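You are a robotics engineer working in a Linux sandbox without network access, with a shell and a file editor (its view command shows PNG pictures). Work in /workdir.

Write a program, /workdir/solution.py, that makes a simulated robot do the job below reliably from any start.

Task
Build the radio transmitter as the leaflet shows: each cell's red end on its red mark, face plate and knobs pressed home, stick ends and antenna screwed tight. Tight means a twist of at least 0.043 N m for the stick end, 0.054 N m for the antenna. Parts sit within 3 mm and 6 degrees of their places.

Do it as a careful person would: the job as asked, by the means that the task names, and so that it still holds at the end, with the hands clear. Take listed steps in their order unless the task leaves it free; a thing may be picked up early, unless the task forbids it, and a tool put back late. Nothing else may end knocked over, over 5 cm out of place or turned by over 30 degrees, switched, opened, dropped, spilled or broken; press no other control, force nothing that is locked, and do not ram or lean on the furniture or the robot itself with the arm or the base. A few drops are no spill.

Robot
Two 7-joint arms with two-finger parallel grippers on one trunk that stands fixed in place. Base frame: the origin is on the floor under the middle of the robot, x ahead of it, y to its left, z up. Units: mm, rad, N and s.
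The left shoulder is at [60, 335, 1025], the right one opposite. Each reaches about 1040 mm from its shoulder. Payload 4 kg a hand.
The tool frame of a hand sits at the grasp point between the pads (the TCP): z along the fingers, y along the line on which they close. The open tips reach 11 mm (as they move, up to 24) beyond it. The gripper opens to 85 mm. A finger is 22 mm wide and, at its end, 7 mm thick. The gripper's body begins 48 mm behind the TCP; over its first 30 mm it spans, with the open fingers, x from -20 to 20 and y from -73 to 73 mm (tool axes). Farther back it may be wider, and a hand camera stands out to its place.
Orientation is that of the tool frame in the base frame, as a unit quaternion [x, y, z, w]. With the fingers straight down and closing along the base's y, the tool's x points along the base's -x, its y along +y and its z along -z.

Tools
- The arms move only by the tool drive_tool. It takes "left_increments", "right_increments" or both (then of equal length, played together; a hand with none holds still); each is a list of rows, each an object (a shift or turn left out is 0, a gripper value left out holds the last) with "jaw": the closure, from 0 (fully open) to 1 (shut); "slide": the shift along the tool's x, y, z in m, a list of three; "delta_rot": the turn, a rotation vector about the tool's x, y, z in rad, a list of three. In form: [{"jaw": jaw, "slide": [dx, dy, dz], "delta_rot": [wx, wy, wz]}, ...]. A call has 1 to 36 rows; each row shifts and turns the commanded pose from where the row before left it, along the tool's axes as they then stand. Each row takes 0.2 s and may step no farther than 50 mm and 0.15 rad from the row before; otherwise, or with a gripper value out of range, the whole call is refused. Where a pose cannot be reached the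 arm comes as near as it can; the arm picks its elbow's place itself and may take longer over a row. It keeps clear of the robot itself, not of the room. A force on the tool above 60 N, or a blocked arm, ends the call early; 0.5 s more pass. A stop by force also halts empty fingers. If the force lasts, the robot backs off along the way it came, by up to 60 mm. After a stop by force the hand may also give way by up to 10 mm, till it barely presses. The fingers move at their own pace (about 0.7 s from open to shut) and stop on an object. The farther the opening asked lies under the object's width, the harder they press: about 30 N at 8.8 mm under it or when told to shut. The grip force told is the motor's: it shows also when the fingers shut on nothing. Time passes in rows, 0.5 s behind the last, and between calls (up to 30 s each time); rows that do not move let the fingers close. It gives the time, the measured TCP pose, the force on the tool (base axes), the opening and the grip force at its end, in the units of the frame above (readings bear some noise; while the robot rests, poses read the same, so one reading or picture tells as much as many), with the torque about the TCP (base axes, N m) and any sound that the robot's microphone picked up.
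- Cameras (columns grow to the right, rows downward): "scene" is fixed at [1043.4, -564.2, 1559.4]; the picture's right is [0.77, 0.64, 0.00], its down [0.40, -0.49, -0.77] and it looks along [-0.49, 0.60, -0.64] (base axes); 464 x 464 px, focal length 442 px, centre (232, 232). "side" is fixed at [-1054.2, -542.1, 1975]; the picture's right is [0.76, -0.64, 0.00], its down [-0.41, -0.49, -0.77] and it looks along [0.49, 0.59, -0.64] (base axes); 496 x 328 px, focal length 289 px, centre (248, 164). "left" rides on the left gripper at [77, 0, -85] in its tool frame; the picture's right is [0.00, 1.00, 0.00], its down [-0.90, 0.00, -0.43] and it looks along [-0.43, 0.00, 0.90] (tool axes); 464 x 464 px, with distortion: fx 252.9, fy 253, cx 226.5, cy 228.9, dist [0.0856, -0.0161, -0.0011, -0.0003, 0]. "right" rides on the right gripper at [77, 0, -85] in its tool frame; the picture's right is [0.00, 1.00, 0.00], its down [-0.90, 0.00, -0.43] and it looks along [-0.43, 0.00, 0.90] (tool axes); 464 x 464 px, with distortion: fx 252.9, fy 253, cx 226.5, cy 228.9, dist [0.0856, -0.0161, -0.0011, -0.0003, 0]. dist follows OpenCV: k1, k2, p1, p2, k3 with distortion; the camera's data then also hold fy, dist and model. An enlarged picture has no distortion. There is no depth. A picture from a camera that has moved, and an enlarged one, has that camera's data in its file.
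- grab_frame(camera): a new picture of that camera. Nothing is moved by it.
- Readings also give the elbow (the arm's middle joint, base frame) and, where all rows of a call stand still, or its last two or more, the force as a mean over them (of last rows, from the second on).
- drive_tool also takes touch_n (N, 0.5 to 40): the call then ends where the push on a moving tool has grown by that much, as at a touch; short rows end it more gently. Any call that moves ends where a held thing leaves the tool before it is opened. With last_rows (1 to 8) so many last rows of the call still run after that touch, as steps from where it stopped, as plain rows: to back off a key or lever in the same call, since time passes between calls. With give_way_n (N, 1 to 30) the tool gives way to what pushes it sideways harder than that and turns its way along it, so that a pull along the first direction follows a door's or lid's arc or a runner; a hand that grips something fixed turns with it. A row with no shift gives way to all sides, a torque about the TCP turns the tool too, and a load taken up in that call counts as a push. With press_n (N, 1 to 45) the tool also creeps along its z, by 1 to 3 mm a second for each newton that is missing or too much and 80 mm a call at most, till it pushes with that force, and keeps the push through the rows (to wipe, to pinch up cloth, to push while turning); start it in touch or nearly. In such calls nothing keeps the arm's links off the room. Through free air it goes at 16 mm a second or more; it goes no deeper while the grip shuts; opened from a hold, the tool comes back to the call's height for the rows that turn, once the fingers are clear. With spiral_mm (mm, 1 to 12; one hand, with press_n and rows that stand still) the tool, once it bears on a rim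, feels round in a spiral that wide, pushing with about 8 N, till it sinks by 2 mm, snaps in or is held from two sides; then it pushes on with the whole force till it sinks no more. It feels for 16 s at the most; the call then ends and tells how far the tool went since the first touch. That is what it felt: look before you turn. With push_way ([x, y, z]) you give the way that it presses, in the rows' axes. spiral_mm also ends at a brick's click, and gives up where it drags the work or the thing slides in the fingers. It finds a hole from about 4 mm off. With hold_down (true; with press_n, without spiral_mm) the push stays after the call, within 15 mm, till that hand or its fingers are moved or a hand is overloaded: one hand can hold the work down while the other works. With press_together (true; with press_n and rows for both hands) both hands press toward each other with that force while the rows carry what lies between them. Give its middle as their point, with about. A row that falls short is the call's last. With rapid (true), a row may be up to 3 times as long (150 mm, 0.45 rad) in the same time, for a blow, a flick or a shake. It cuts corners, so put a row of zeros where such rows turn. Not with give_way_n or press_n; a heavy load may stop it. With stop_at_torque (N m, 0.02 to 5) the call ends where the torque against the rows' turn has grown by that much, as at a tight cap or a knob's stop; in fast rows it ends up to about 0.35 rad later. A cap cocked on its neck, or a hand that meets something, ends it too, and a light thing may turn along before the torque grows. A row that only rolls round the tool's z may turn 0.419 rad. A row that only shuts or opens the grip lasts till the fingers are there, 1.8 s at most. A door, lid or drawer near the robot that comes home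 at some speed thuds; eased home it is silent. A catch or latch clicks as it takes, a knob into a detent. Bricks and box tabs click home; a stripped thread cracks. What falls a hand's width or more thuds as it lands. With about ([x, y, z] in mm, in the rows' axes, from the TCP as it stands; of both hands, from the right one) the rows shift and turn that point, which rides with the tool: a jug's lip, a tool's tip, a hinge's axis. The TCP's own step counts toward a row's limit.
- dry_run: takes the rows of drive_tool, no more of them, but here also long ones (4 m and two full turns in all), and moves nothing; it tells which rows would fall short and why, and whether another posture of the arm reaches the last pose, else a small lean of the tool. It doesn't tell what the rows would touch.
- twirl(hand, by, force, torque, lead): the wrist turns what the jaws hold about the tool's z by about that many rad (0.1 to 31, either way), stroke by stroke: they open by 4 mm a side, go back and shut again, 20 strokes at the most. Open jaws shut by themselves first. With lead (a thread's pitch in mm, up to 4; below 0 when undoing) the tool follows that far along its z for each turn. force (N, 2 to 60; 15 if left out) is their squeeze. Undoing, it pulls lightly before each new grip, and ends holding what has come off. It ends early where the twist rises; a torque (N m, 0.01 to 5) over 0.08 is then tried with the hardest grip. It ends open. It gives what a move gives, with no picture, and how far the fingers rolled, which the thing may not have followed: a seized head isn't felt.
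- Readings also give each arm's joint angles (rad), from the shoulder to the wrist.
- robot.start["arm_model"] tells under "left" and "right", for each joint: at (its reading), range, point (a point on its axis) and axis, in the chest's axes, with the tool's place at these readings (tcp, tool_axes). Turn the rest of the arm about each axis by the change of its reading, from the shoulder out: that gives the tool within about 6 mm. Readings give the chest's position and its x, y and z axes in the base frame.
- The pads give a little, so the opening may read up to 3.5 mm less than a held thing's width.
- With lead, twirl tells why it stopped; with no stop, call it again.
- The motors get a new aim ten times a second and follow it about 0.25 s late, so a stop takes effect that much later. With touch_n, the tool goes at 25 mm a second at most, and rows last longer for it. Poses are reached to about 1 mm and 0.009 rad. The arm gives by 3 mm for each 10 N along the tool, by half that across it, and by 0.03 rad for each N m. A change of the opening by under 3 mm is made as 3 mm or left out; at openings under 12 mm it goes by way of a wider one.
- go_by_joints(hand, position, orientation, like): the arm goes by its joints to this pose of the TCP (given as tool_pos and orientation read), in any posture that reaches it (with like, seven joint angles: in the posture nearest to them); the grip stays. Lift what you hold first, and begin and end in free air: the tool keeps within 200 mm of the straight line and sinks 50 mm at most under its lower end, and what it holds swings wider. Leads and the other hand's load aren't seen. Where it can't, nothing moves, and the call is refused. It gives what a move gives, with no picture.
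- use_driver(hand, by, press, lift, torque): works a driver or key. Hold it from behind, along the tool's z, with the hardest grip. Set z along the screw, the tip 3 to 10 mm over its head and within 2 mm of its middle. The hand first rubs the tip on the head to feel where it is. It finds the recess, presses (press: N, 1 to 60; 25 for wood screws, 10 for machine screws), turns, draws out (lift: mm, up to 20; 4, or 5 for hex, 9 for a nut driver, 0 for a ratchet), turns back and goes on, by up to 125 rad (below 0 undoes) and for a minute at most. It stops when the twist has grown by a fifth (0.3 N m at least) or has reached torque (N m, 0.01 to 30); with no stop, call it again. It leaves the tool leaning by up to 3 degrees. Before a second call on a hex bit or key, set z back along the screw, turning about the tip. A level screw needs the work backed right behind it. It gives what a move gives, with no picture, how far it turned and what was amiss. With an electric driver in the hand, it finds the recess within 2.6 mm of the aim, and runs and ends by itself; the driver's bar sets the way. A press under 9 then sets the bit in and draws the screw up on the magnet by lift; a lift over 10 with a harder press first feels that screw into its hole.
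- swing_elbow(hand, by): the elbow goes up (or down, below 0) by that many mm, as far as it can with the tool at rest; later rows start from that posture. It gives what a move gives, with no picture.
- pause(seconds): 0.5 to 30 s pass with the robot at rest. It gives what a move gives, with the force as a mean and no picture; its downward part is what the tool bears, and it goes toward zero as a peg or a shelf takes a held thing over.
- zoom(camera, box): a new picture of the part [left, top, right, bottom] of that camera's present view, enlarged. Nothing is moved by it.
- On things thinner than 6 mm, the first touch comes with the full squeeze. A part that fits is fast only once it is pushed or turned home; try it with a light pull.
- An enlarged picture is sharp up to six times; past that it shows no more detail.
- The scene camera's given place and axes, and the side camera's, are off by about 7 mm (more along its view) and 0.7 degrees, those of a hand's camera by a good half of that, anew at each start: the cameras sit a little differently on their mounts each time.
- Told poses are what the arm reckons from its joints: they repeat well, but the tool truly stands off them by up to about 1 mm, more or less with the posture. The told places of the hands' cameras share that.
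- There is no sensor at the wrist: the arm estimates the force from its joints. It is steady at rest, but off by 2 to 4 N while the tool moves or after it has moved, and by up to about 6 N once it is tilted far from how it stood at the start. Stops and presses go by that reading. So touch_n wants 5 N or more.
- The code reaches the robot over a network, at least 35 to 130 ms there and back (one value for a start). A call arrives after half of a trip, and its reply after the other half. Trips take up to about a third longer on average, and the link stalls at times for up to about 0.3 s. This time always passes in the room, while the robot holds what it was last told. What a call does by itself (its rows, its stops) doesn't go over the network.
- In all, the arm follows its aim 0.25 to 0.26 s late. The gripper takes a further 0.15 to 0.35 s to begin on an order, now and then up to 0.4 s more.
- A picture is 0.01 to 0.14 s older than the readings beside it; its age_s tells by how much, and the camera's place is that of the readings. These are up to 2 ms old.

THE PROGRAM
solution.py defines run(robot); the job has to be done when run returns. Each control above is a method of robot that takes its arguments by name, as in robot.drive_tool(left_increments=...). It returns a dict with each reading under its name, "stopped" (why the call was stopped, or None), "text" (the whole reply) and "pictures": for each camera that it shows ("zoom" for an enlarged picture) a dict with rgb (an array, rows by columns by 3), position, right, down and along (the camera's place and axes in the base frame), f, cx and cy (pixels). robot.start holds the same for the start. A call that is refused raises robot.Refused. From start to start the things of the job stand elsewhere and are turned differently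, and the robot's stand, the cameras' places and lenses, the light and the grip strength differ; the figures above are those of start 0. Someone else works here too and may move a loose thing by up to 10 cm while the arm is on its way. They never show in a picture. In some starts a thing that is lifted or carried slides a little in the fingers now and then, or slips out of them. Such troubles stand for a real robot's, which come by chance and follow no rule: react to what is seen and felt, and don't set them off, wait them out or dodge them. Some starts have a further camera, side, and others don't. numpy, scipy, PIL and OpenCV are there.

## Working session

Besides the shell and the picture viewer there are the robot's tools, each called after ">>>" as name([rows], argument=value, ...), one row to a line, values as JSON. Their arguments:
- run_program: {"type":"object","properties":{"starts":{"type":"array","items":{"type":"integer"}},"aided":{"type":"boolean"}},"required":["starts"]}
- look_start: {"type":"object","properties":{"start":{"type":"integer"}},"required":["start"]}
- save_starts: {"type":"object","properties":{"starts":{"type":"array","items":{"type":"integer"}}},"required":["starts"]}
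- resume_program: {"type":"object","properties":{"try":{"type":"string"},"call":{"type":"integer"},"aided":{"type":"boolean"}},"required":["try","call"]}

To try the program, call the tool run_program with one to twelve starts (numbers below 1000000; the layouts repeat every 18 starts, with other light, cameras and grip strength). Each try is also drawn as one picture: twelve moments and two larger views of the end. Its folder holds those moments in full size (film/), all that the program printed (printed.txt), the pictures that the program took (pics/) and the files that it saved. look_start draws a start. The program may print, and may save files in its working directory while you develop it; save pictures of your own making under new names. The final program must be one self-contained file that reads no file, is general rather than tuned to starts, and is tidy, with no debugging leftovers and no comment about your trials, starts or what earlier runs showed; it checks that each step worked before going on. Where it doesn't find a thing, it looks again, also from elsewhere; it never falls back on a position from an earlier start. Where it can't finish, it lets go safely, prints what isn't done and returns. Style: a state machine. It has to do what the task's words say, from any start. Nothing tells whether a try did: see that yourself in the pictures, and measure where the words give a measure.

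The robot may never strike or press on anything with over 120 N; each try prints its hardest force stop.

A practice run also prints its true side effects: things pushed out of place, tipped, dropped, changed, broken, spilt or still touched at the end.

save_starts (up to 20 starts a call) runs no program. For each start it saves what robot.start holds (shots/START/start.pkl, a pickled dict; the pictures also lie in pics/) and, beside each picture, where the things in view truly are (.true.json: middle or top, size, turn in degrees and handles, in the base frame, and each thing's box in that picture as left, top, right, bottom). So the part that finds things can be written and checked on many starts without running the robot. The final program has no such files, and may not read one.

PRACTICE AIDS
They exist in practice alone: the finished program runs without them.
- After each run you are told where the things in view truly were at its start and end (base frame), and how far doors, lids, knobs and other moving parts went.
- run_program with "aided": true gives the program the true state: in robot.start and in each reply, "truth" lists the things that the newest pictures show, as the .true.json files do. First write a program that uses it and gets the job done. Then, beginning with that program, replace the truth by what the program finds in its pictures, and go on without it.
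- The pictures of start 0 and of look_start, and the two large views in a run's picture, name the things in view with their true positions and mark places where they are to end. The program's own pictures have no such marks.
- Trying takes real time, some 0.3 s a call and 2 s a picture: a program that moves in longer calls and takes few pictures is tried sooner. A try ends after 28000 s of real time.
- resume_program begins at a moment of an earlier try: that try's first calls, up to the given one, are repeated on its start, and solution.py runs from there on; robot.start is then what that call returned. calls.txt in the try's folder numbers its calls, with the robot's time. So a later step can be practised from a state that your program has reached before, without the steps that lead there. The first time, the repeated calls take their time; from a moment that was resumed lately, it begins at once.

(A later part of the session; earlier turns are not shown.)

```bash
cd /workdir && cat src/e_bench.py
```

```text
# ---------------------------------------------------------------- the bench and what lies on it

GRID = np.array([900, 1100])
CELL_X, CELL_Y = np.indices(GRID) - GRID[:, None, None] / 2
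# how high other people's things may stand beside and behind the board
UNKNOWN = np.float32(np.maximum(
    np.interp(abs(CELL_Y) - BOARD[:, 1].max(), [2, 16, 36, 52, 110], [TABLE, 45, 55, 95, 105]),
    np.interp(CELL_X - BOARD[:, 0].max(), [55, 160], [TABLE, 95])))

# How far a fit may shift and turn (degrees) ...
ROUGH = (8, 8, 2, 4, 4, 25)             # a first guess
LOOSE = (8, 8, 4, 10, 10, 25)           # a thing that may lean
ASKEW = (6, 6, 10, 6, 6, 3)             # the plate where a search has found it
FLAT = (4, 4, 0.15, 0.2, 0.2, 10)       # a thing that lies flat
NEARBY = (2.5, 2.5, 0.6, 0.3, 0.3, 8)   # a thing that has just been examined
IN_HAND = (1.5, 0.3, 1.5, 0.7, 5, 0.7)  # a held thing, along the tool's axes
IN_SEAT = (0.8, 0.8, 1, 1.5, 1.5, 2)    # a fitted thing
IN_NEST = (1.5, 1.5, 0.3, 0.1, 0.1, 1)  # the case

IN_SIGHT = 0.5  # the share of a loose thing's outline that a picture ought to show
CERTAIN, SURE, FOUND = 1.06, 0.7, 0.5  # the least scores of a flawless fit, of a good one, and of a search


def heights_of(tops):
    """A map in the board's frame, one cell a mm, of how high these convex things stand."""
    heights = np.full(GRID, TABLE, np.float32)
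    for top in sorted(tops, key=lambda points: points[:, 2].max()):
        cells = np.rint(top[:, :2] + GRID / 2).astype(np.int32)[:, ::-1]
        cv2.fillConvexPoly(heights, cv2.convexHull(np.ascontiguousarray(cells)), float(top[:, 2].max()))
    return heights


def widened(heights, margin):
    return cv2.dilate(heights, cv2.getStructuringElement(cv2.MORPH_ELLIPSE, (2 * margin + 1,) * 2))


def look_up(heights, points):
    cells = np.clip(points[..., :2] + GRID / 2 + 0.5, 0, GRID - 1).astype(int)
    return heights[cells[..., 0], cells[..., 1]]


def blobs(view, kind, part, hidden, height):
    """The points at this height where the view has a patch of the colour and size of this part of the kind."""
    mask = np.uint8(view.map(kind.colours[part]) * (1 - hidden) > 0.35)
    if kind is DISPLAY:
        mask = cv2.morphologyEx(mask, cv2.MORPH_CLOSE, np.ones((13, 13), np.uint8))
    extent = np.sort(np.ptp(kind.solids[part], axis=0))
    for contour in cv2.findContours(mask, cv2.RETR_CCOMP, cv2.CHAIN_APPROX_NONE)[0]:
        pixel, size, _ = cv2.minAreaRect(contour)
        point = view.ground(np.array(pixel), height)
        short, long = np.sort(size) * at(inv(view.camera), point)[2] / view.f
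        outer = cv2.contourArea(contour, True) < 0
        if outer and 0.6 * extent[0] < short < 1.9 * extent[1] and 0.4 < long / extent[2] < 1.9:
            yield point


def tilts(thing, degrees):
    """The thing's pose, tilted by so much to all sides."""
    return [about(thing.middle, spin(axis, degrees)) @ thing.pose for axis in ring(1, 0, 8)]


def attitudes(kind):
    """Turns, some 25 degrees apart, that cover all the ways in which a thing of this kind may lean."""
    return [spin(Z, yaw) @ spin(Y, tilt) @ spin(Z, roll) for tilt in range(15, 91 if kind.mark else 141, 25)
            for yaw in np.arange(0, 360, 25 / np.sin(np.radians(tilt))) for roll in np.arange(0, 360 / kind.turns, 23)]


def tint(views, thing, shows):
    """How much the thing's second part, if that has a colour, looks like it where the pictures show it."""
    kind, values = thing.kind, []
    if len(kind.colours) < 2:
        return 1
    for view in views:
        to_camera = inv(view.camera) @ thing.pose
        points = moved(to_camera, kind.cores[1])
        pixels, cover = view.pixels(points), view.stencil([moved(to_camera, kind.solids[0])])
        shown = shows(view, points) & (view.read(cover, pixels) < 0.5)
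        values += list(view.read(view.map(kind.colours[1]), pixels[shown]))
    return np.nanmean(values) if values else 0.25


def mark_evidence(views, thing):
    """1 if the pictures show the thing's mark where its pose puts it, -1 if they don't, 0 if they can't."""
    mark, votes = thing.kind.mark, 0
    for view in views if mark else ():
        to_camera = inv(view.camera) @ thing.pose
        for _, points, _, _ in trace(view, [mark], to_camera, View.shows)[0]:
            outward = unit(points - mark.points.mean(0))
            inside, outside = (view.pixels(moved(to_camera, points + step * outward)) for step in (-1.5, 1.6))
            if np.percentile(norm(inside - outside, axis=1), 10) > 2:
                inside, outside = (np.nan_to_num([view.read(view.rgb[..., i], side).mean() for i in range(3)])
                                   for side in (inside, outside))
                votes += 1 if norm(inside - outside) > 0.2 * norm(outside) else -1
    return np.sign(votes)


def flute_pattern(view, kind, seat):
    """The light and dark of the flutes that face the camera, along the girth of the seated part."""
    _, radius, low, high = kind.flutes
    pose = fit([view], kind.outlines, seat, IN_SEAT)[0]
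    x, y, _ = at(inv(seat), view.camera[:3, 3])
    angles, heights = np.meshgrid(np.arctan2(y, x) + np.linspace(-0.9, 0.9, 100), np.linspace(low, high, 12))
    points = np.stack([radius * np.cos(angles), radius * np.sin(angles), heights], -1)
    profile = np.nan_to_num(view.colours(moved(pose, points))).sum((0, 2))
    return unit(gaussian_filter1d(profile, 1.5) - gaussian_filter1d(profile, 7))


class Bench:
    """What is known of the board, the case and the parts."""

    def __init__(self, case):
        self.case = self.board = case
        self.things = []

    def local(self, points):
        """These points in the board's frame."""
        return moved(inv(self.board), points)

    def forget_loose(self):
        self.things = [thing for thing in self.things if thing.fitted]

    def move_case(self, motion):
        self.case = motion @ self.case
        for thing in self.things:
            if thing.fitted:
                thing.pose = motion @ thing.pose

    def heights(self, things):
        """The heights of the board, the case and these things."""
        return heights_of(BOARD_TOPS + [self.local(moved(self.case, top)) for top in CASE_TOPS]
                          + [self.local(solid) for thing in things for solid in thing.solids])

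    def floor(self, without=None):
        """The heights of all that a small part may lie on."""
        return self.heights([thing for thing in self.things
                             if (thing.fitted or thing.kind is PLATE) and thing is not without])

    def clearance(self, heights, poses, points):
        """For each pose, how far these points that ride with it stay over the heights."""
        points = moved(inv(self.board) @ poses, points)
        return (points[..., 2] - look_up(heights, points)).min(-1)

    def sight(self, heights, load=None):
        """A test of which points a view shows past the hand, its load and things of these heights."""
        def shows(view, local):
            rays = local[:, None] - np.arange(3, 60, 2.5)[:, None] * unit(local)[:, None]
            free = view.shows(local) & (self.clearance(heights, view.camera, rays) > -1)
            if load is not None:
                cover = view.stencil([moved(inv(view.camera), solid) for solid in load.solids], 4)
                free &= view.read(cover, view.pixels(local)) < 0.5
            return free
        return shows

    def level(self, floor, point):
        """The z of the floor under the point."""
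        return self.board[2, 3] + np.median(look_up(floor, self.local(point + ring(4, 0, 7))))

    def intrusion(self, heights, kind, pose):
        """How far a thing at about this pose would have to be raised to come clear of the heights."""
        poses = np.array([shift(offset) @ pose for offset in (0 * Z, *ring(2.5, 0, 6))])
        return -self.clearance(heights, poses, kind.core).max()

    def rested(self, kind, turn, part, eye, point, floor):
        """Poses, turned so, with this part on the ray from the eye to the point: on the floor, and on what is near."""
        points, centre = moved(turn, kind.points), at(turn, kind.solids[part].mean(0))

        def on_ray(height):
            return eye + (point - eye) * (height - eye[2]) / (point - eye)[2]

        for _ in range(2):
            point = on_ray(self.level(floor, point) + centre[2] - points[:, 2].min())
        lift = self.intrusion(floor, kind, shift(point - centre) @ turn) + 2
        return [shift(on_ray(point[2] + rise) - centre) @ turn for rise in (0, min(lift, 16))[:1 + (lift > 4)]]

    def flattened(self, thing, floor):
        """The pose in which the thing lies flat, if it is near one."""
        kind, up = thing.kind, Z @ thing.pose[:3, :3]
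        ups = np.vstack([np.eye(3), -np.eye(3)])
        if kind.turns == ROUND and abs(up[2]) < 0.5:
            slope = kind.rests[-1][2, 2]
            ups = np.array([np.r_[unit(up[:2]) * np.sqrt(1 - slope ** 2), slope]])
        up = thing.pose[:3, :3] @ ups[(ups @ up).argmax()]
        pose = about(thing.middle, swing(up, Z)) @ thing.pose
        sink = self.level(floor, thing.middle) - moved(pose, kind.points)[:, 2].min()
        return shift(0, 0, sink) @ pose if abs(sink) < 5 and angle_between(up, Z) < 9 else None

    def echoes(self, views, thing):
        """Whether the views show a fitted thing of its kind just where this one is thought to be."""
        rays = unit(np.array([thing.middle - view.camera[:3, 3] for view in views]))
        return any(norm(np.cross(other.middle - thing.middle, rays), axis=1).max() < 9
                   for other in self.things if other.fitted and other.kind is thing.kind)

    def refine(self, views, kind, guess, floor):
        """A score, and the thing as these views show it near the guess; lying flat counts as likelier."""
        shows, walls = self.sight(floor), self.heights([])

        def rated(start, spread, bonus):
            pose, support = fit(views, kind.outlines, start, spread, shows=shows, least=IN_SIGHT)
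            core = self.local(moved(pose, kind.core))
            sunk = max(look_up(floor, core).min() - core[:, 2].min() + 0.5, self.intrusion(walls, kind, pose))
            thing = Thing(kind, pose)
            doubt = 0.1 * np.clip(sunk, 0, 3) + 0.6 * max(0.5 - tint(views, thing, shows), 0) \
                + 0.4 * self.echoes(views, thing)
            return support + bonus - doubt, thing

        free = rated(guess, LOOSE, 0)
        flats = [self.flattened(thing, floor) for thing in (free[1], Thing(kind, guess))]
        return max([free] + [rated(flat, FLAT, 0.15) for flat in flats if flat is not None], key=score_of)

    def patches(self, view, kind, point):
        """The parts of the kind, each with the nearest patch of its colour that no other known thing accounts for."""
        for part, colour in enumerate(kind.colours):
            rivals = [thing.middle for thing in self.things if colour in thing.kind.colours]
            spots = [spot for spot in blobs(view, kind, part, view.hand(), point[2])
                     if norm(spot - point) <= min([45, *(norm(spot - rival) for rival in rivals)])]
            if spots:
                yield part, min(spots, key=lambda spot: norm(spot - point))

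    def recognise(self, views, kind, point, floor, hints=()):
        """The ways in which a thing of this kind may lie near the point, as scores and things, the best first."""
        eye, patches = views[0].camera[:3, 3], list(self.patches(views[0], kind, point))
        spots = patches + [(0, point)] * all(norm(spot - point) > 3 for _, spot in patches)

        def ranked(turns, spots):
            """The best few poses that rough fits come to, from these turns at these spots."""
            fits = [fit(views[:2], kind.outlines, start, ROUGH, (5, 3, 1.5), least=IN_SIGHT)
                    for turn, (part, spot) in product(turns, spots)
                    for start in self.rested(kind, turn, part, eye, spot, floor)]
            distinct = []
            for pose, _ in sorted(fits, key=support_of, reverse=True):
                if not any((np.abs(deviation(Thing(kind, pose), other)) < [2.5, 2.5, 15]).all() for other in distinct):
                    distinct.append(pose)
            return distinct[:4]

        def best_of(poses):
            return max((self.refine(views, kind, pose, floor) for pose in poses), key=score_of)

        poses = []
        for rest, tip in product(kind.rests, self.tips(point, kind.size)):
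            period = 360 / kind.turns if rest is UPRIGHT else 180 if kind.mark else 360
            poses += ranked((tip @ spin(Z, yaw) @ rest for yaw in np.arange(0, period, 18)), spots)
        best = best_of([*poses, *hints])
        if best[0] < CERTAIN:
            shifted = [shift(offset) @ pose for radius in (4, 10) for offset in ring(radius, 0, 6)
                       for pose in (poses[0], best[1].pose)]
            best = max(best, best_of(shifted), key=score_of)
        if best[0] < 1:
            tilted = [spin(axis, 20) @ frame(pose[:3, :3], 0) for axis in ring(1, 0, 6) for pose in poses[::2]]
            best = max(best, best_of(ranked(tilted, spots)), key=score_of)
        if best[0] < 0.85 and patches and patches[-1][0] == len(kind.colours) - 1:
            best = max(best, best_of(ranked(attitudes(kind), patches[-1:])), key=score_of)
        if best[0] < 1:
            best = max(best, best_of(tilts(best[1], 10)), key=score_of)
        return self.weigh(views, best[1], floor)

    def weigh(self, views, thing, floor):
        """Of the thing and its twins, those that the views leave possible, with their scores, the best first."""
        kind = thing.kind
        ways = [self.refine(views, kind, thing.pose @ about(kind.middle, twin), floor)
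                for twin in (UPRIGHT, *kind.twins)]
        odds = np.array([score + 0.3 * mark_evidence(views, way) for score, way in ways])
        return [ways[i] for i in np.argsort(-odds) if odds[i] > odds.max() - 0.15]

    def overhang(self, point):
        """How far the point lies beyond the board's edges along x and y, and to which sides."""
        offset = (self.local(point[None])[0] - BOARD.mean(0))[:2]
        return abs(offset) - np.ptp(BOARD, axis=0)[:2] / 2, np.sign(offset)

    def beyond_board(self, point):
        return norm(np.maximum(self.overhang(point)[0], 0))

    def tips(self, point, size):
        """How a thing of this size may lean at the point: not at all, or over an edge of the board."""
        return [UPRIGHT] + [spin(np.cross(Z, side * way), 17) for excess, side, way
                            in zip(*self.overhang(point), self.board[:3, :2].T) if -8 < excess < 0.9 * size]

    def leads(self, view, kind, thorough):
        """Points where a thing of this kind may lie that is not known yet; at first only on the bare board."""
        points, height = [], self.board[2, 3] + (30 if 'black' in kind.colours else 8)
        for part, colour in enumerate(kind.colours if thorough else kind.colours[:1]):
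            known = [thing for thing in self.things if not thorough or colour in thing.kind.colours
                     or not (thing.fitted or thing.kind is PLATE)]
            solids = [solid for thing in known for solid in thing.solids]
            if not thorough:
                solids.append(moved(self.case, CASE[0].points))
            hidden = np.maximum(view.hand(), view.stencil([moved(inv(view.camera), solid) for solid in solids], 1))
            points = [*blobs(view, kind, part, hidden, height), *points]
        return sorted((point for point in points if self.beyond_board(point) < (160 if thorough else 35)),
                      key=self.beyond_board)
```

```bash
cd /workdir && cat src/f_plan.py src/g_crew.py
```

```text
# ---------------------------------------------------------------- planning

LEANS = np.arange(-13, 15) * 90 / 7  # of the fingers about their closing line
GOOD_ENOUGH, DETOUR = 5.0, 3.0  # the cost under which a direct move is taken at once, and that of a stop on the way
WIDE_GAP, NARROW_GAP, RELEASE_GAP, LEAST_GAP = 5.0, 2.5, 2.0, 1.2  # between each open finger and a thing


@dataclass
class Move:
    """One hand takes a thing at one tool pose and lets it go at another."""
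    thing: Thing
    arm: Arm
    take: np.ndarray
    put: np.ndarray
    width: float
    gap: float          # between each open finger and the thing
    cost: float         # infinite if it can't be made
    to_seat: bool
    rise: float = 0.0   # how far over its place the thing has to be let go


def usual_holds(kind, axis):
    """Points for the pads to close on, how far the tips pass them, and how poor each such hold is."""
    heights = [kind.middle[2]] if axis is Z else kind.holds
    return [((*kind.solids[-1].mean(0)[:2], height), depth, 0.3 * i + 0.6 * j ** 2)
            for (i, height), (j, depth) in product(enumerate(heights), enumerate(kind.depths))]


def daring_holds(kind, axis):
    """The same for all the points of the thing's body at which it can be held at a pinch."""
    low, high = kind.body.min(0) + 3.5, kind.body.max(0) - 3.5
    free = (Z if kind.turns == ROUND else 1) * (1 - axis)
    spans = [np.linspace(a, b, int((b - a) / 9) + 2) if spread else [(a + b) / 2]
             for a, b, spread in zip(low, high, free)]
    depths = (4, 1.5) if free.any() else (4, 0, -4)
    return [(point, depth, norm(point - kind.middle) / 25 + (4 - depth) / 3)
            for point, depth in product(product(*spans), depths)]


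@cache
def grasps(kind, daring):
    """Tool poses in the kind's frame, the widths there, and how poor each grasp is."""
    found = []
    for axis, width in zip((X, Y, Z), kind.widths):
        endwise = axis is Z
        if not width or (endwise and kind is CELL and not daring):
            continue
        ahead = X if endwise else -Z
        signs = (1, -1) if endwise or kind.turns == 1 else (1,)
        leans = [0] if endwise and kind.turns == ROUND else LEANS
        holds = daring_holds(kind, axis) if daring else usual_holds(kind, axis)
        for sign, lean, (point, depth, poor) in product(signs, leans, holds):
            square = frame(np.c_[np.cross(sign * axis, ahead), sign * axis, ahead], 0)
            tool = shift(point) @ spin(axis, lean) @ square @ shift(0, 0, depth - tip_length(width))
            skin = moved(inv(tool), kind.skin)
            if ((skin[:, 2] < -42) & (abs(skin[:, 0]) < 24)).any():
                continue
            found.append((tool, width, poor))
            slant, aside = float(tool[2, 0] * tool[2, 2]), 8 if daring else 3.5 + 0.65 * depth
            if daring or (endwise and kind.turns == ROUND):
                sides = (1, -1)
            else:
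                sides = (np.sign(slant),) if kind.turns == ROUND and abs(slant) > 0.35 else ()
            found += [(tool @ shift(side * aside, 0, 0), width, 0.3 + 0.85 * poor + daring) for side in sides]
    return tuple(map(np.array, zip(*found)))


def variants(kind, pose):
    """The poses that look the same as this one; of a round thing, the first has its y axis level."""
    if kind.turns == ROUND:
        pose = pose @ spin(Z, np.degrees(np.arctan2(pose[2, 1], pose[2, 0])))
    return np.array([pose @ spin(Z, 360 * i / kind.turns) for i in range(kind.turns)])


class Planner:
    """Finds the ways to move one thing among the others; a daring one tries far more grasps."""

    def __init__(self, arms, bench, thing, ignored=None, daring=False):
        self.arms, self.bench, self.thing, self.kind, self.daring = arms, bench, thing, thing.kind, daring
        self.poses, self.widths, self.poor = grasps(self.kind, daring)
        self.heights = bench.heights([other for other in bench.things if other not in (thing, ignored)])
        self.tight, self.roomy, self.coarse = (widened(self.heights, margin) for margin in (1, 4, 7))

    def fingers(self, heights, tools, width, gap):
        """For each tool pose, how far the fingers stay over the heights, shut and open."""
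        return self.bench.clearance(heights, tools, np.vstack([finger_points(width), finger_points(width + 2 * gap)]))

    def hover(self, pose, tools, width):
        """The tool poses raised till the finger tips are well clear of the thing at this pose."""
        tips = moved(tools, oblong(11, width / 2 + 7, tip_length(width)))[..., 2].min(-1)
        risk = -self.bench.clearance(UNKNOWN, tools, hand_points(width + 10))
        lifted = tools.copy()
        lifted[..., 2, 3] += np.maximum(moved(pose, self.kind.points)[:, 2].max() + 14 - tips,
                                        np.maximum(risk, self.kind.entry + 18))
        return lifted

    def rise(self, tools, width, gap, drop):
        """How far each tool pose has to be raised for the fingers and the hand to stay free."""
        fingers = self.fingers(self.tight, tools, width, gap) - (2 if drop else 0.7)
        hand = self.bench.clearance(self.roomy, tools, hand_points(width + 2 * gap)) - 2
        return np.maximum(-np.minimum(fingers, hand), 0)

    def costs(self, pose, tools, width, gap, drop):
        """For each arm and tool pose, the cost of holding the thing so at this pose."""
        costs = np.array([arm.strain(tools) for arm in self.arms])
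        use = np.isfinite(costs).any(0)
        rise = self.rise(tools[use], width, gap, drop)
        use[use], rise = rise <= drop, rise[rise <= drop]
        costs[:, ~use], tools = np.inf, tools[use]
        costs[:, use] = np.maximum(costs[:, use], [arm.strain(self.hover(pose, tools, width)) for arm in self.arms])
        room = self.fingers(self.roomy, tools, width, gap) + rise
        hand, risk = (self.bench.clearance(heights, tools, hand_points(width + 2 * gap))
                      for heights in (self.coarse, UNKNOWN))
        sight = unit(tip_length(width) * Z - self.arms[0].mount[:3, 3]) @ tools[:, 2, :3].T
        cramped = 0.2 * rise + np.clip((2.5 - room) / 3, 0, 0.8) + np.clip((20 - hand) / 20, 0, 1) \
            + 2 * (hand + rise < 4) + np.maximum(10 - risk, 0) / 6
        oblique = 1.2 * (1 + sight) + (angle_between(tools[:, :3, 2], -Z) / 50) ** 2 + 5 * abs(tools[:, 2, 1])
        costs[:, use] += cramped + oblique
        return costs

    def options(self, pose, gap, drop=0.0):
        """The costs by arm, grasp and variant of holding the thing at this pose, and the tool poses."""
        tools = variants(self.kind, pose) @ self.poses[:, None]
        costs = np.full((len(self.arms), *tools.shape[:2]), np.inf)
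        likely = (tools[..., 2, 2] < -0.56) & (abs(tools[..., 2, 1]) < (0.72 if self.daring else 0.42))
        for width in np.unique(self.widths):
            use = likely & (self.widths == width)[:, None]
            if use.any():
                costs[:, use] = self.costs(pose, tools[use], width, gap, drop)
        return costs, tools

    def stations(self):
        """Poses at free spots of the board where the thing may be set down."""
        kind, stations = self.kind, []
        if kind is PLATE:
            return stations
        room = cv2.distanceTransform(np.uint8(self.heights == 0), cv2.DIST_L2, 3)
        worth = np.minimum(room, 40) - 0.03 * abs(CELL_Y) - 0.08 * CELL_X
        worth[room <= min(kind.size / 2, 25) + 10] = -np.inf
        rests = list(kind.rests[:2])
        if kind.turns == ROUND and kind.mark:
            rests.append(FLIPPED)
        if self.daring:
            rests.append(frame(self.thing.pose[:3, :3], 0))
        turns = [spin(Z, yaw) @ rest for rest in rests
                 for yaw in (np.arange(0, 360 / kind.turns, 15) if abs(rest[2, 2]) > 0.99 else range(0, 360, 30))]
        for _ in range(6):
            cell = np.unravel_index(worth.argmax(), GRID)
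            if np.isfinite(worth[cell]):
                spot = np.array([CELL_X[cell], CELL_Y[cell], 0])
                worth[np.hypot(CELL_X - spot[0], CELL_Y - spot[1]) < 75] = -np.inf
                for turn in turns:
                    foot = np.r_[at(turn, kind.middle)[:2], moved(turn, kind.points)[:, 2].min()]
                    pose = self.bench.board @ shift(spot - foot) @ turn
                    if self.bench.clearance(self.roomy, pose, kind.points) > -1:
                        stations.append(pose)
        return stations

    def takes(self, gap, failures):
        """The options where the thing lies; tool poses like those that have failed cost more."""
        costs, tools = self.options(self.thing.pose, gap)
        for failure in failures:
            turned = 3 - np.einsum('...ij,ij', tools[..., :3, :3], failure[:3, :3])
            costs += 2.5 * np.exp(-6 * turned - norm(tools[..., :3, 3] - failure[:3, 3], axis=-1) / 25)
        return costs + self.poor[:, None], tools

    def cheapest(self, start, targets, onward, gap):
        """The cheapest move from the options at the start to those at a target, given the cost onward from each."""
        totals = start[0].min(2) + np.array([costs.min(2) for costs, _ in targets]) + np.reshape(onward, (-1, 1, 1))
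        target, arm, grasp = np.unravel_index(totals.argmin(), totals.shape)
        take, put = (tools[grasp, costs[arm, grasp].argmin()] for costs, tools in (start, targets[target]))
        return Move(self.thing, self.arms[arm], take, put, self.widths[grasp], gap, totals.min(), onward[target] == 0)

    def to_seat(self, seat, gap, failures):
        """The first move on the cheapest way to the seat, with up to two stops between."""
        start, targets = self.takes(gap, failures), [self.options(seat, RELEASE_GAP, self.kind.drop)]
        move = self.cheapest(start, targets, [0], gap)
        if move.cost < GOOD_ENOUGH or not np.isfinite(start[0]).any():
            return move
        targets += [self.options(station, WIDE_GAP) for station in self.stations()]
        costs = np.array([costs.min(2) for costs, _ in targets])
        links = np.array([(cost + costs + self.poor).min((1, 2)) for cost in costs]) + DETOUR
        onward = np.r_[0, links[1:, 0]]
        return self.cheapest(start, targets, np.r_[0, (links[1:] + onward).min(1)], gap)

    def away_from(self, point, distance, gap, failures):
        """A move that takes the thing to a free spot so far from the point, where it rests much as it does now."""
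        costs, tools = self.takes(gap, failures)
        best = np.argsort(costs.min((0, 2)))[:40]
        self.poses, self.widths, self.poor = self.poses[best], self.widths[best], self.poor[best]
        stations = self.stations() if np.isfinite(costs).any() else []
        stations = [pose for pose in stations if norm(pose[:2, 3] - point[:2]) > distance]
        onward = [DETOUR + abs(pose[2, 2] - self.thing.pose[2, 2]) + 2 * (0.1 < abs(pose[2, 2]) < 0.99)
                  for pose in stations]
        targets = [self.options(pose, WIDE_GAP, 3 * self.daring) for pose in [*stations, self.thing.pose]]
        return self.cheapest((costs[:, best], tools[best]), targets, [*onward, np.inf], gap)

    def upright_grips(self, seat, gap):
        """The options at the seat that grip the thing near its top, with little lean."""
        costs, tools = self.options(seat, gap)
        good = (self.poses[:, 2, 2] < -0.75) & (self.widths == self.kind.widths[1])
        return np.where(good[:, None], costs + self.poor[:, None], np.inf), tools

    def stroke(self, seat):
        """The arm, the tool pose and the angle of the best clockwise stroke about the seat's axis."""
        costs, tools = self.upright_grips(seat, 4)
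        best = (np.inf, None, None, None)
        for steps in range(2, 8):
            totals = np.max([np.roll(costs, i, 2) for i in range(steps + 1)], 0) + 16 / steps
            arm, grasp, variant = np.unravel_index(totals.argmin(), totals.shape)
            if totals.min() < best[0]:
                best = (totals.min(), self.arms[arm], tools[grasp, variant], steps * 360 / ROUND)
        if best[1] is None:
            raise Setback(f'no hand can turn the {self.kind.name}')
        return best[1:]

    def push(self, seat):
        """The arm and the tool pose at which the shut finger tips bear on the top of the seated thing."""
        costs, tools = self.upright_grips(seat, RELEASE_GAP)
        costs = costs + 8 * (1 + tools[..., 2, 2])
        if not np.isfinite(costs.min()):
            raise Setback(f'no hand can press the {self.kind.name}')
        arm, grasp, variant = np.unravel_index(costs.argmin(), costs.shape)
        tool, knob = tools[grasp, variant], self.kind.solids[-1]
        corner = at(tool, [-8.5 * np.clip(tool[2, 0] / 0.15, -1, 1), 0, tip_length(0)])
        return self.arms[arm], shift(at(seat, [*knob.mean(0)[:2], knob[:, 2].max()]) - corner) @ tool


def possible_moves(arms, bench, thing, seat, failures):
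    """Moves that bring the thing nearer to its seat, take a neighbour out of its way, or get it out of a tight spot."""
    def distance(other):
        return min(norm(other.middle - thing.middle), norm(other.middle - seat[:3, 3]))

    for gap in (WIDE_GAP, NARROW_GAP):
        yield Planner(arms, bench, thing).to_seat(seat, gap, failures)
    neighbours = [other for other in bench.things if not other.fitted and other is not thing and distance(other) < 135]
    for other in sorted(neighbours, key=distance):
        if np.isfinite(Planner(arms, bench, thing, other).to_seat(seat, NARROW_GAP, failures).cost):
            for gap in (WIDE_GAP, NARROW_GAP):
                yield Planner(arms, bench, other).away_from(thing.middle, 140, gap, failures)
    for gap in (NARROW_GAP, LEAST_GAP):
        yield Planner(arms, bench, thing, daring=True).away_from(thing.middle, 40, gap, failures)


def next_move(arms, bench, thing, seat, failures):
    """The first of the possible moves that can be made."""
    for move in possible_moves(arms, bench, thing, seat, failures):
        if np.isfinite(move.cost):
            return move
    raise Setback(f'there is no way to take hold of the {thing.kind.name}')

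# ---------------------------------------------------------------- getting about and looking

OPEN = 85.0
LADEN_HEIGHT, EMPTY_HEIGHT, JUMP_HEIGHT = 60, 100, 190  # over the board, at which a hand travels
FACING_DOWN = spin(Y, -25) @ spin(Z, 180) @ FLIPPED  # the tool's turn at which its camera looks straight down
# roll, heading and lean of the tool, and the camera's distance
CASE_VIEWS = [(180, 0, 25, 270), (90, -20, 25, 300), (10, 0, 12, 300), (260, -20, 25, 300)]


def slanted(degrees, count=8):
    """Downward directions that lean by this much to all sides."""
    return unit(ring(np.tan(np.radians(degrees)), -1, count))


class Crew:
    """Both arms at the bench: one works while the other rests."""

    def __init__(self, robot):
        self.arms = [Arm(robot, side) for side in ('left', 'right')]
        self.bench = self.busy = None
        self.load = self.hold = None  # the thing in the busy hand, and its pose in the tool's frame

    def bulk(self, *widths):
        """Points on the hand at these openings, and on its load."""
        points = [part(width) for width in widths for part in (finger_points, hand_points)]
        return np.vstack(points + ([moved(self.hold, self.load.kind.skin)] if self.load else []))

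    def roof(self):
        """The heights that a hand has to stay over on its way."""
        things = [thing for thing in self.bench.things if thing is not self.load]
        return np.maximum(widened(self.bench.heights(things), 12), UNKNOWN) + 8

    def over(self, heights, pose, points):
        """The pose, raised till these points that ride with it are over the heights."""
        return shift(0, 0, max(-self.bench.clearance(heights, pose, points), 0)) @ pose

    def travel(self, arm, goal, width=None):
        """Takes the hand up, across and down to the goal; on the way it opens to this width."""
        if self.busy not in (arm, None):
            self.withdraw()
        self.busy = arm
        width = width or arm.width
        roof, points = self.roof(), self.bulk(arm.width, width)
        cruise = 0 if norm((goal - arm.aim)[:3, 3]) < 110 else LADEN_HEIGHT if self.load else EMPTY_HEIGHT
        opening = [width] if abs(width - arm.width) > 1.5 else []
        for extra in range(0, 151, 25):
            heights = np.maximum(roof + extra, cruise)
            start, end = (arm.drawn_in(self.over(heights, pose, points)) for pose in (arm.aim, goal))
            path = arm.glide(start, end, goal)
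            if path is None:
                break
            if self.bench.clearance(roof, np.array(path), points).min() > -4:
                arm.follow(line(arm.aim, start) + opening + path)
                self.descend(goal)
                if arm.in_posture():
                    return
                break
        heights = np.full(GRID, JUMP_HEIGHT)
        start, end = (arm.drawn_in(self.over(heights, pose, np.zeros((1, 3)))) for pose in (arm.aim, goal))
        arm.follow(line(arm.aim, start) + opening)
        try:
            arm.jump(end, arm.chain.posture(goal)[0])
        except Setback:
            arm.fly(arm.drawn_in(frame(arm.rest[:3, :3], (start + end + arm.rest)[:3, 3] / 3)))
            arm.fly(end)
        self.descend(goal)

    def descend(self, goal):
        """Comes down to the goal; by feel where it may meet something that is not known."""
        arm = self.busy
        safe = self.over(np.full(GRID, LADEN_HEIGHT), goal, self.bulk(arm.width))
        if arm.pose[2, 3] > safe[2, 3] + 10:
            arm.go(safe)
        if norm((goal - arm.aim)[:3, 3]) > 1.5:
            arm.feel_to(goal)

    def stand_off(self, arm, tool, distance):
        """Takes the open hand to where it looks at what it would hold at this tool pose."""
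        self.travel(arm, arm.drawn_in(self.over(self.roof(), tool @ shift(0, 0, -distance), self.bulk(OPEN))), OPEN)

    def put_down(self):
        """Lowers the load, if there is one, till it rests on something, and lets it go."""
        if self.load:
            self.load = None
            self.busy.go(shift(0, 0, -200) @ self.busy.aim, 4, touch_n=6)
            self.busy.grip(self.busy.width + 10)

    def withdraw(self):
        """Takes the busy hand to its place of rest."""
        if self.busy and self.bench:
            self.travel(self.busy, self.busy.rest, OPEN)

    def viewpoint(self, point, directions, distance, arms=None):
        """The arm and the tool pose that see the point best along one of these directions, or None."""
        heights = self.bench.heights([thing for thing in self.bench.things if norm(thing.middle - point) > 12])
        rays = point - np.arange(14, 140, 4.0)[:, None] * unit(directions)[:, None]
        hidden = self.bench.clearance(heights, np.eye(4), rays) < 0
        roof, points, best = self.roof(), self.bulk(OPEN), (np.inf, None)
        for arm, (direction, blocked) in product(arms or self.arms, zip(directions, hidden)):
            tools = arm.viewpoints(point, direction, distance)
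            wrist_way = abs(arm.chain.posture(tools)[0][:, 4:] - arm.joints[4:]).sum(1)
            costs = arm.strain(tools) + 0.3 * wrist_way + (arm is not self.busy) + 5 * blocked
            costs[self.bench.clearance(roof, tools, points) < 0] = np.inf
            if costs.min() < best[0]:
                best = (costs.min(), (arm, tools[costs.argmin()]))
        return best[1]

    def look(self, point, directions, size, distance=240, arms=None):
        """An enlarged picture of the point along one of these directions, or None if no hand gets there."""
        found = self.viewpoint(point, directions, distance, arms)
        if found is None:
            return None
        self.travel(*found, OPEN)
        return self.busy.picture(point, size)

    def overview(self, spot):
        """A picture of all that lies round this spot of the board."""
        goal = shift(at(self.bench.board, [*spot, 200])) @ FACING_DOWN
        arm = min(self.arms, key=lambda arm: arm.strain(goal) + (arm is not self.busy))
        self.travel(arm, arm.drawn_in(goal), OPEN)
        return arm.picture()

    def calibrate(self):
        """Finds the case, and where each camera truly sits on its hand; gives the pictures of the case."""
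        for arm in self.arms:
            arm.jump(arm.rest)
        self.bench = self.busy = None
        cases, views = [], []
        for arm in self.arms:
            goal = shift(560, 200 * arm.outward, 950) @ FACING_DOWN
            if self.bench:
                self.travel(arm, goal)
            else:
                arm.fly(goal)
            self.busy, fingers = arm, []
            for width, size in ((14, 70), (OPEN, 135)):
                arm.grip(width)
                fingers.append(arm.picture(arm.pose[:3, 3], size))
            fit_mount(arm, fingers)
            self.bench = self.bench or Bench(self.find_case(arm))
            views = self.case_views(arm)
            cases.append(fit_mount_and_case(arm, fingers, views, self.bench.case))
        self.bench = Bench(blend(*cases, 0.5))
        for arm, case in zip(self.arms, cases):
            arm.correct((self.bench.case - case)[:3, 3])
        return views

    def find_case(self, arm):
        """The case's rough pose, looked for from one place after another."""
        for x, y in product((600, 520, 680), (40, 200, -120)):
            arm.fly(arm.drawn_in(shift(x, y * arm.outward, 960) @ FACING_DOWN))
            view = arm.picture()
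            score, pose = max((search(view, FRAMES, height) for height in range(704, 801, 8)), key=score_of)
            if score > FOUND:
                return pose
        raise Setback('the case is not to be seen')

    def case_views(self, arm):
        """Pictures of the case from several sides."""
        middle, views = at(self.bench.case, [0, 0, 18]), []
        for roll, heading, lean, distance in CASE_VIEWS:
            turn = spin(Z, arm.outward * heading) @ spin(Y, -lean) @ spin(Z, arm.outward * (roll - heading)) @ FLIPPED
            goal = shift(middle - at(turn @ arm.mount @ spin(X, 8), distance * Z)) @ turn
            if np.isfinite(arm.chain.strain(goal)):
                self.travel(arm, goal)
                views.append(arm.picture(middle, 250))
        return views


# ---------------------------------------------------------------- calibration

def finger_patches(width):
    """The light side of each finger's pad holder: its long edges, its front and its rear."""
    front, sideways = tip_length(width) - 4.2, LYING[:3, :3].T
    patches = []
    for side in (-1, 1):
        y = side * (width / 2 + 4.07)
        patches += [Outline(oblong(15, 2.54, 11, (16 - front, y)) @ sideways, 'pale', X,
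                            lambda p: abs(p[:, 2] - front + 16) < 14.9),
                    Outline(oblong(0.2, 2.5, 11, (0.2 - front, y - 0.9 * side)) @ sideways, 'either', X,
                            lambda p: p[:, 2] > front - 0.01),
                    Outline(oblong(0.2, 2, 11, (33.7 - front, y)) @ sideways, 'either', X,
                            lambda p: p[:, 2] < front - 33.89)]
    return patches


def finger_sights(fingers, mount):
    """Sights of the fingers; mount is a function from the parameters to the camera's place on the hand."""
    return [(view, finger_patches(min(view.width, OPEN)), lambda x: inv(mount(x)), lambda _, points: True)
            for view in fingers]


def fit_mount(arm, fingers):
    """Corrects the camera's place on the hand till the fingers are where the pictures show them."""
    across = np.arange(-14, 15)
    tools = scatter(inv(arm.told_mount), across, across, np.arange(-18, 19, 1.5), [-1, 0, 1])
    scores = sum(agreement(view, patches, tools, 0.5) for view, patches, _, _ in finger_sights(fingers, None))
    guess = inv(tools[scores.argmax()])
    sights = finger_sights(fingers, lambda x: nudge(x) @ guess)
    x, support = align(sights, spread=[3, 3, 3, 0.4, 0.4, 0.4], reaches=(1.5, 1.2, 1, 0.7, 0.5))
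    arm.mount = nudge(x) @ guess
    if support < 0.4:
        raise Setback(f'the {arm.side} camera does not show its fingers')


def fit_mount_and_case(arm, fingers, views, guess):
    """Turns the camera about the fingers till all its pictures agree on one pose of the case, and gives that."""
    if len(views) < 2:
        raise Setback(f'the {arm.side} camera does not get round the case')
    across, first = np.arange(-10, 11), arm.mount
    cases = scatter(guess, across, across, [-8, -4, 0, 4, 8], [-2, -1, 0, 1, 2])
    guess = cases[agreement(views[0], FRAMES, inv(views[0].camera) @ cases, 0.8).argmax()]

    def mount(x):
        return about([11, 0, 5], nudge(x[:6])) @ first

    def case(x):
        return guess @ nudge([*x[6:9], 0, 0, x[9]])

    sights = finger_sights(fingers, mount)
    sights += [(view, CASE, lambda x, tool=view.tool: inv(tool @ mount(x)) @ case(x), View.shows) for view in views]
    x, support = align(sights, spread=[0.03, 0.03, 0.03, 1, 1, 1, 5, 5, 5, 2], reaches=(4, 3, 3, 2, 1.5, 1, 0.7))
    if support < 0.5:
        raise Setback(f'the {arm.side} camera does not show the case')
    arm.mount = mount(x)
    wood = moved(case(x), corners(range(-150, 111, 10), (-104, -100, 100, 104), [0]))
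    arm.balance = np.float32(WOOD / np.nanmedian(np.vstack([view.colours(wood) for view in views]), axis=0))
    return case(x)


def red_ends(views, case):
    """For each cell's bay, to which side along the case's y its red mark lies."""
    def redness(bay, side):
        mark = moved(case, corners(range(-6, 7, 2), range(-4, 5, 2), [10]) + [bay[0], bay[1] + 27 * side, 0])
        red, green, _ = np.nanmean(np.vstack([view.colours(mark) for view in views]), axis=0)
        return red / green

    return [max((-1, 1), key=lambda side: redness(bay, side)) for bay in BAYS]
```

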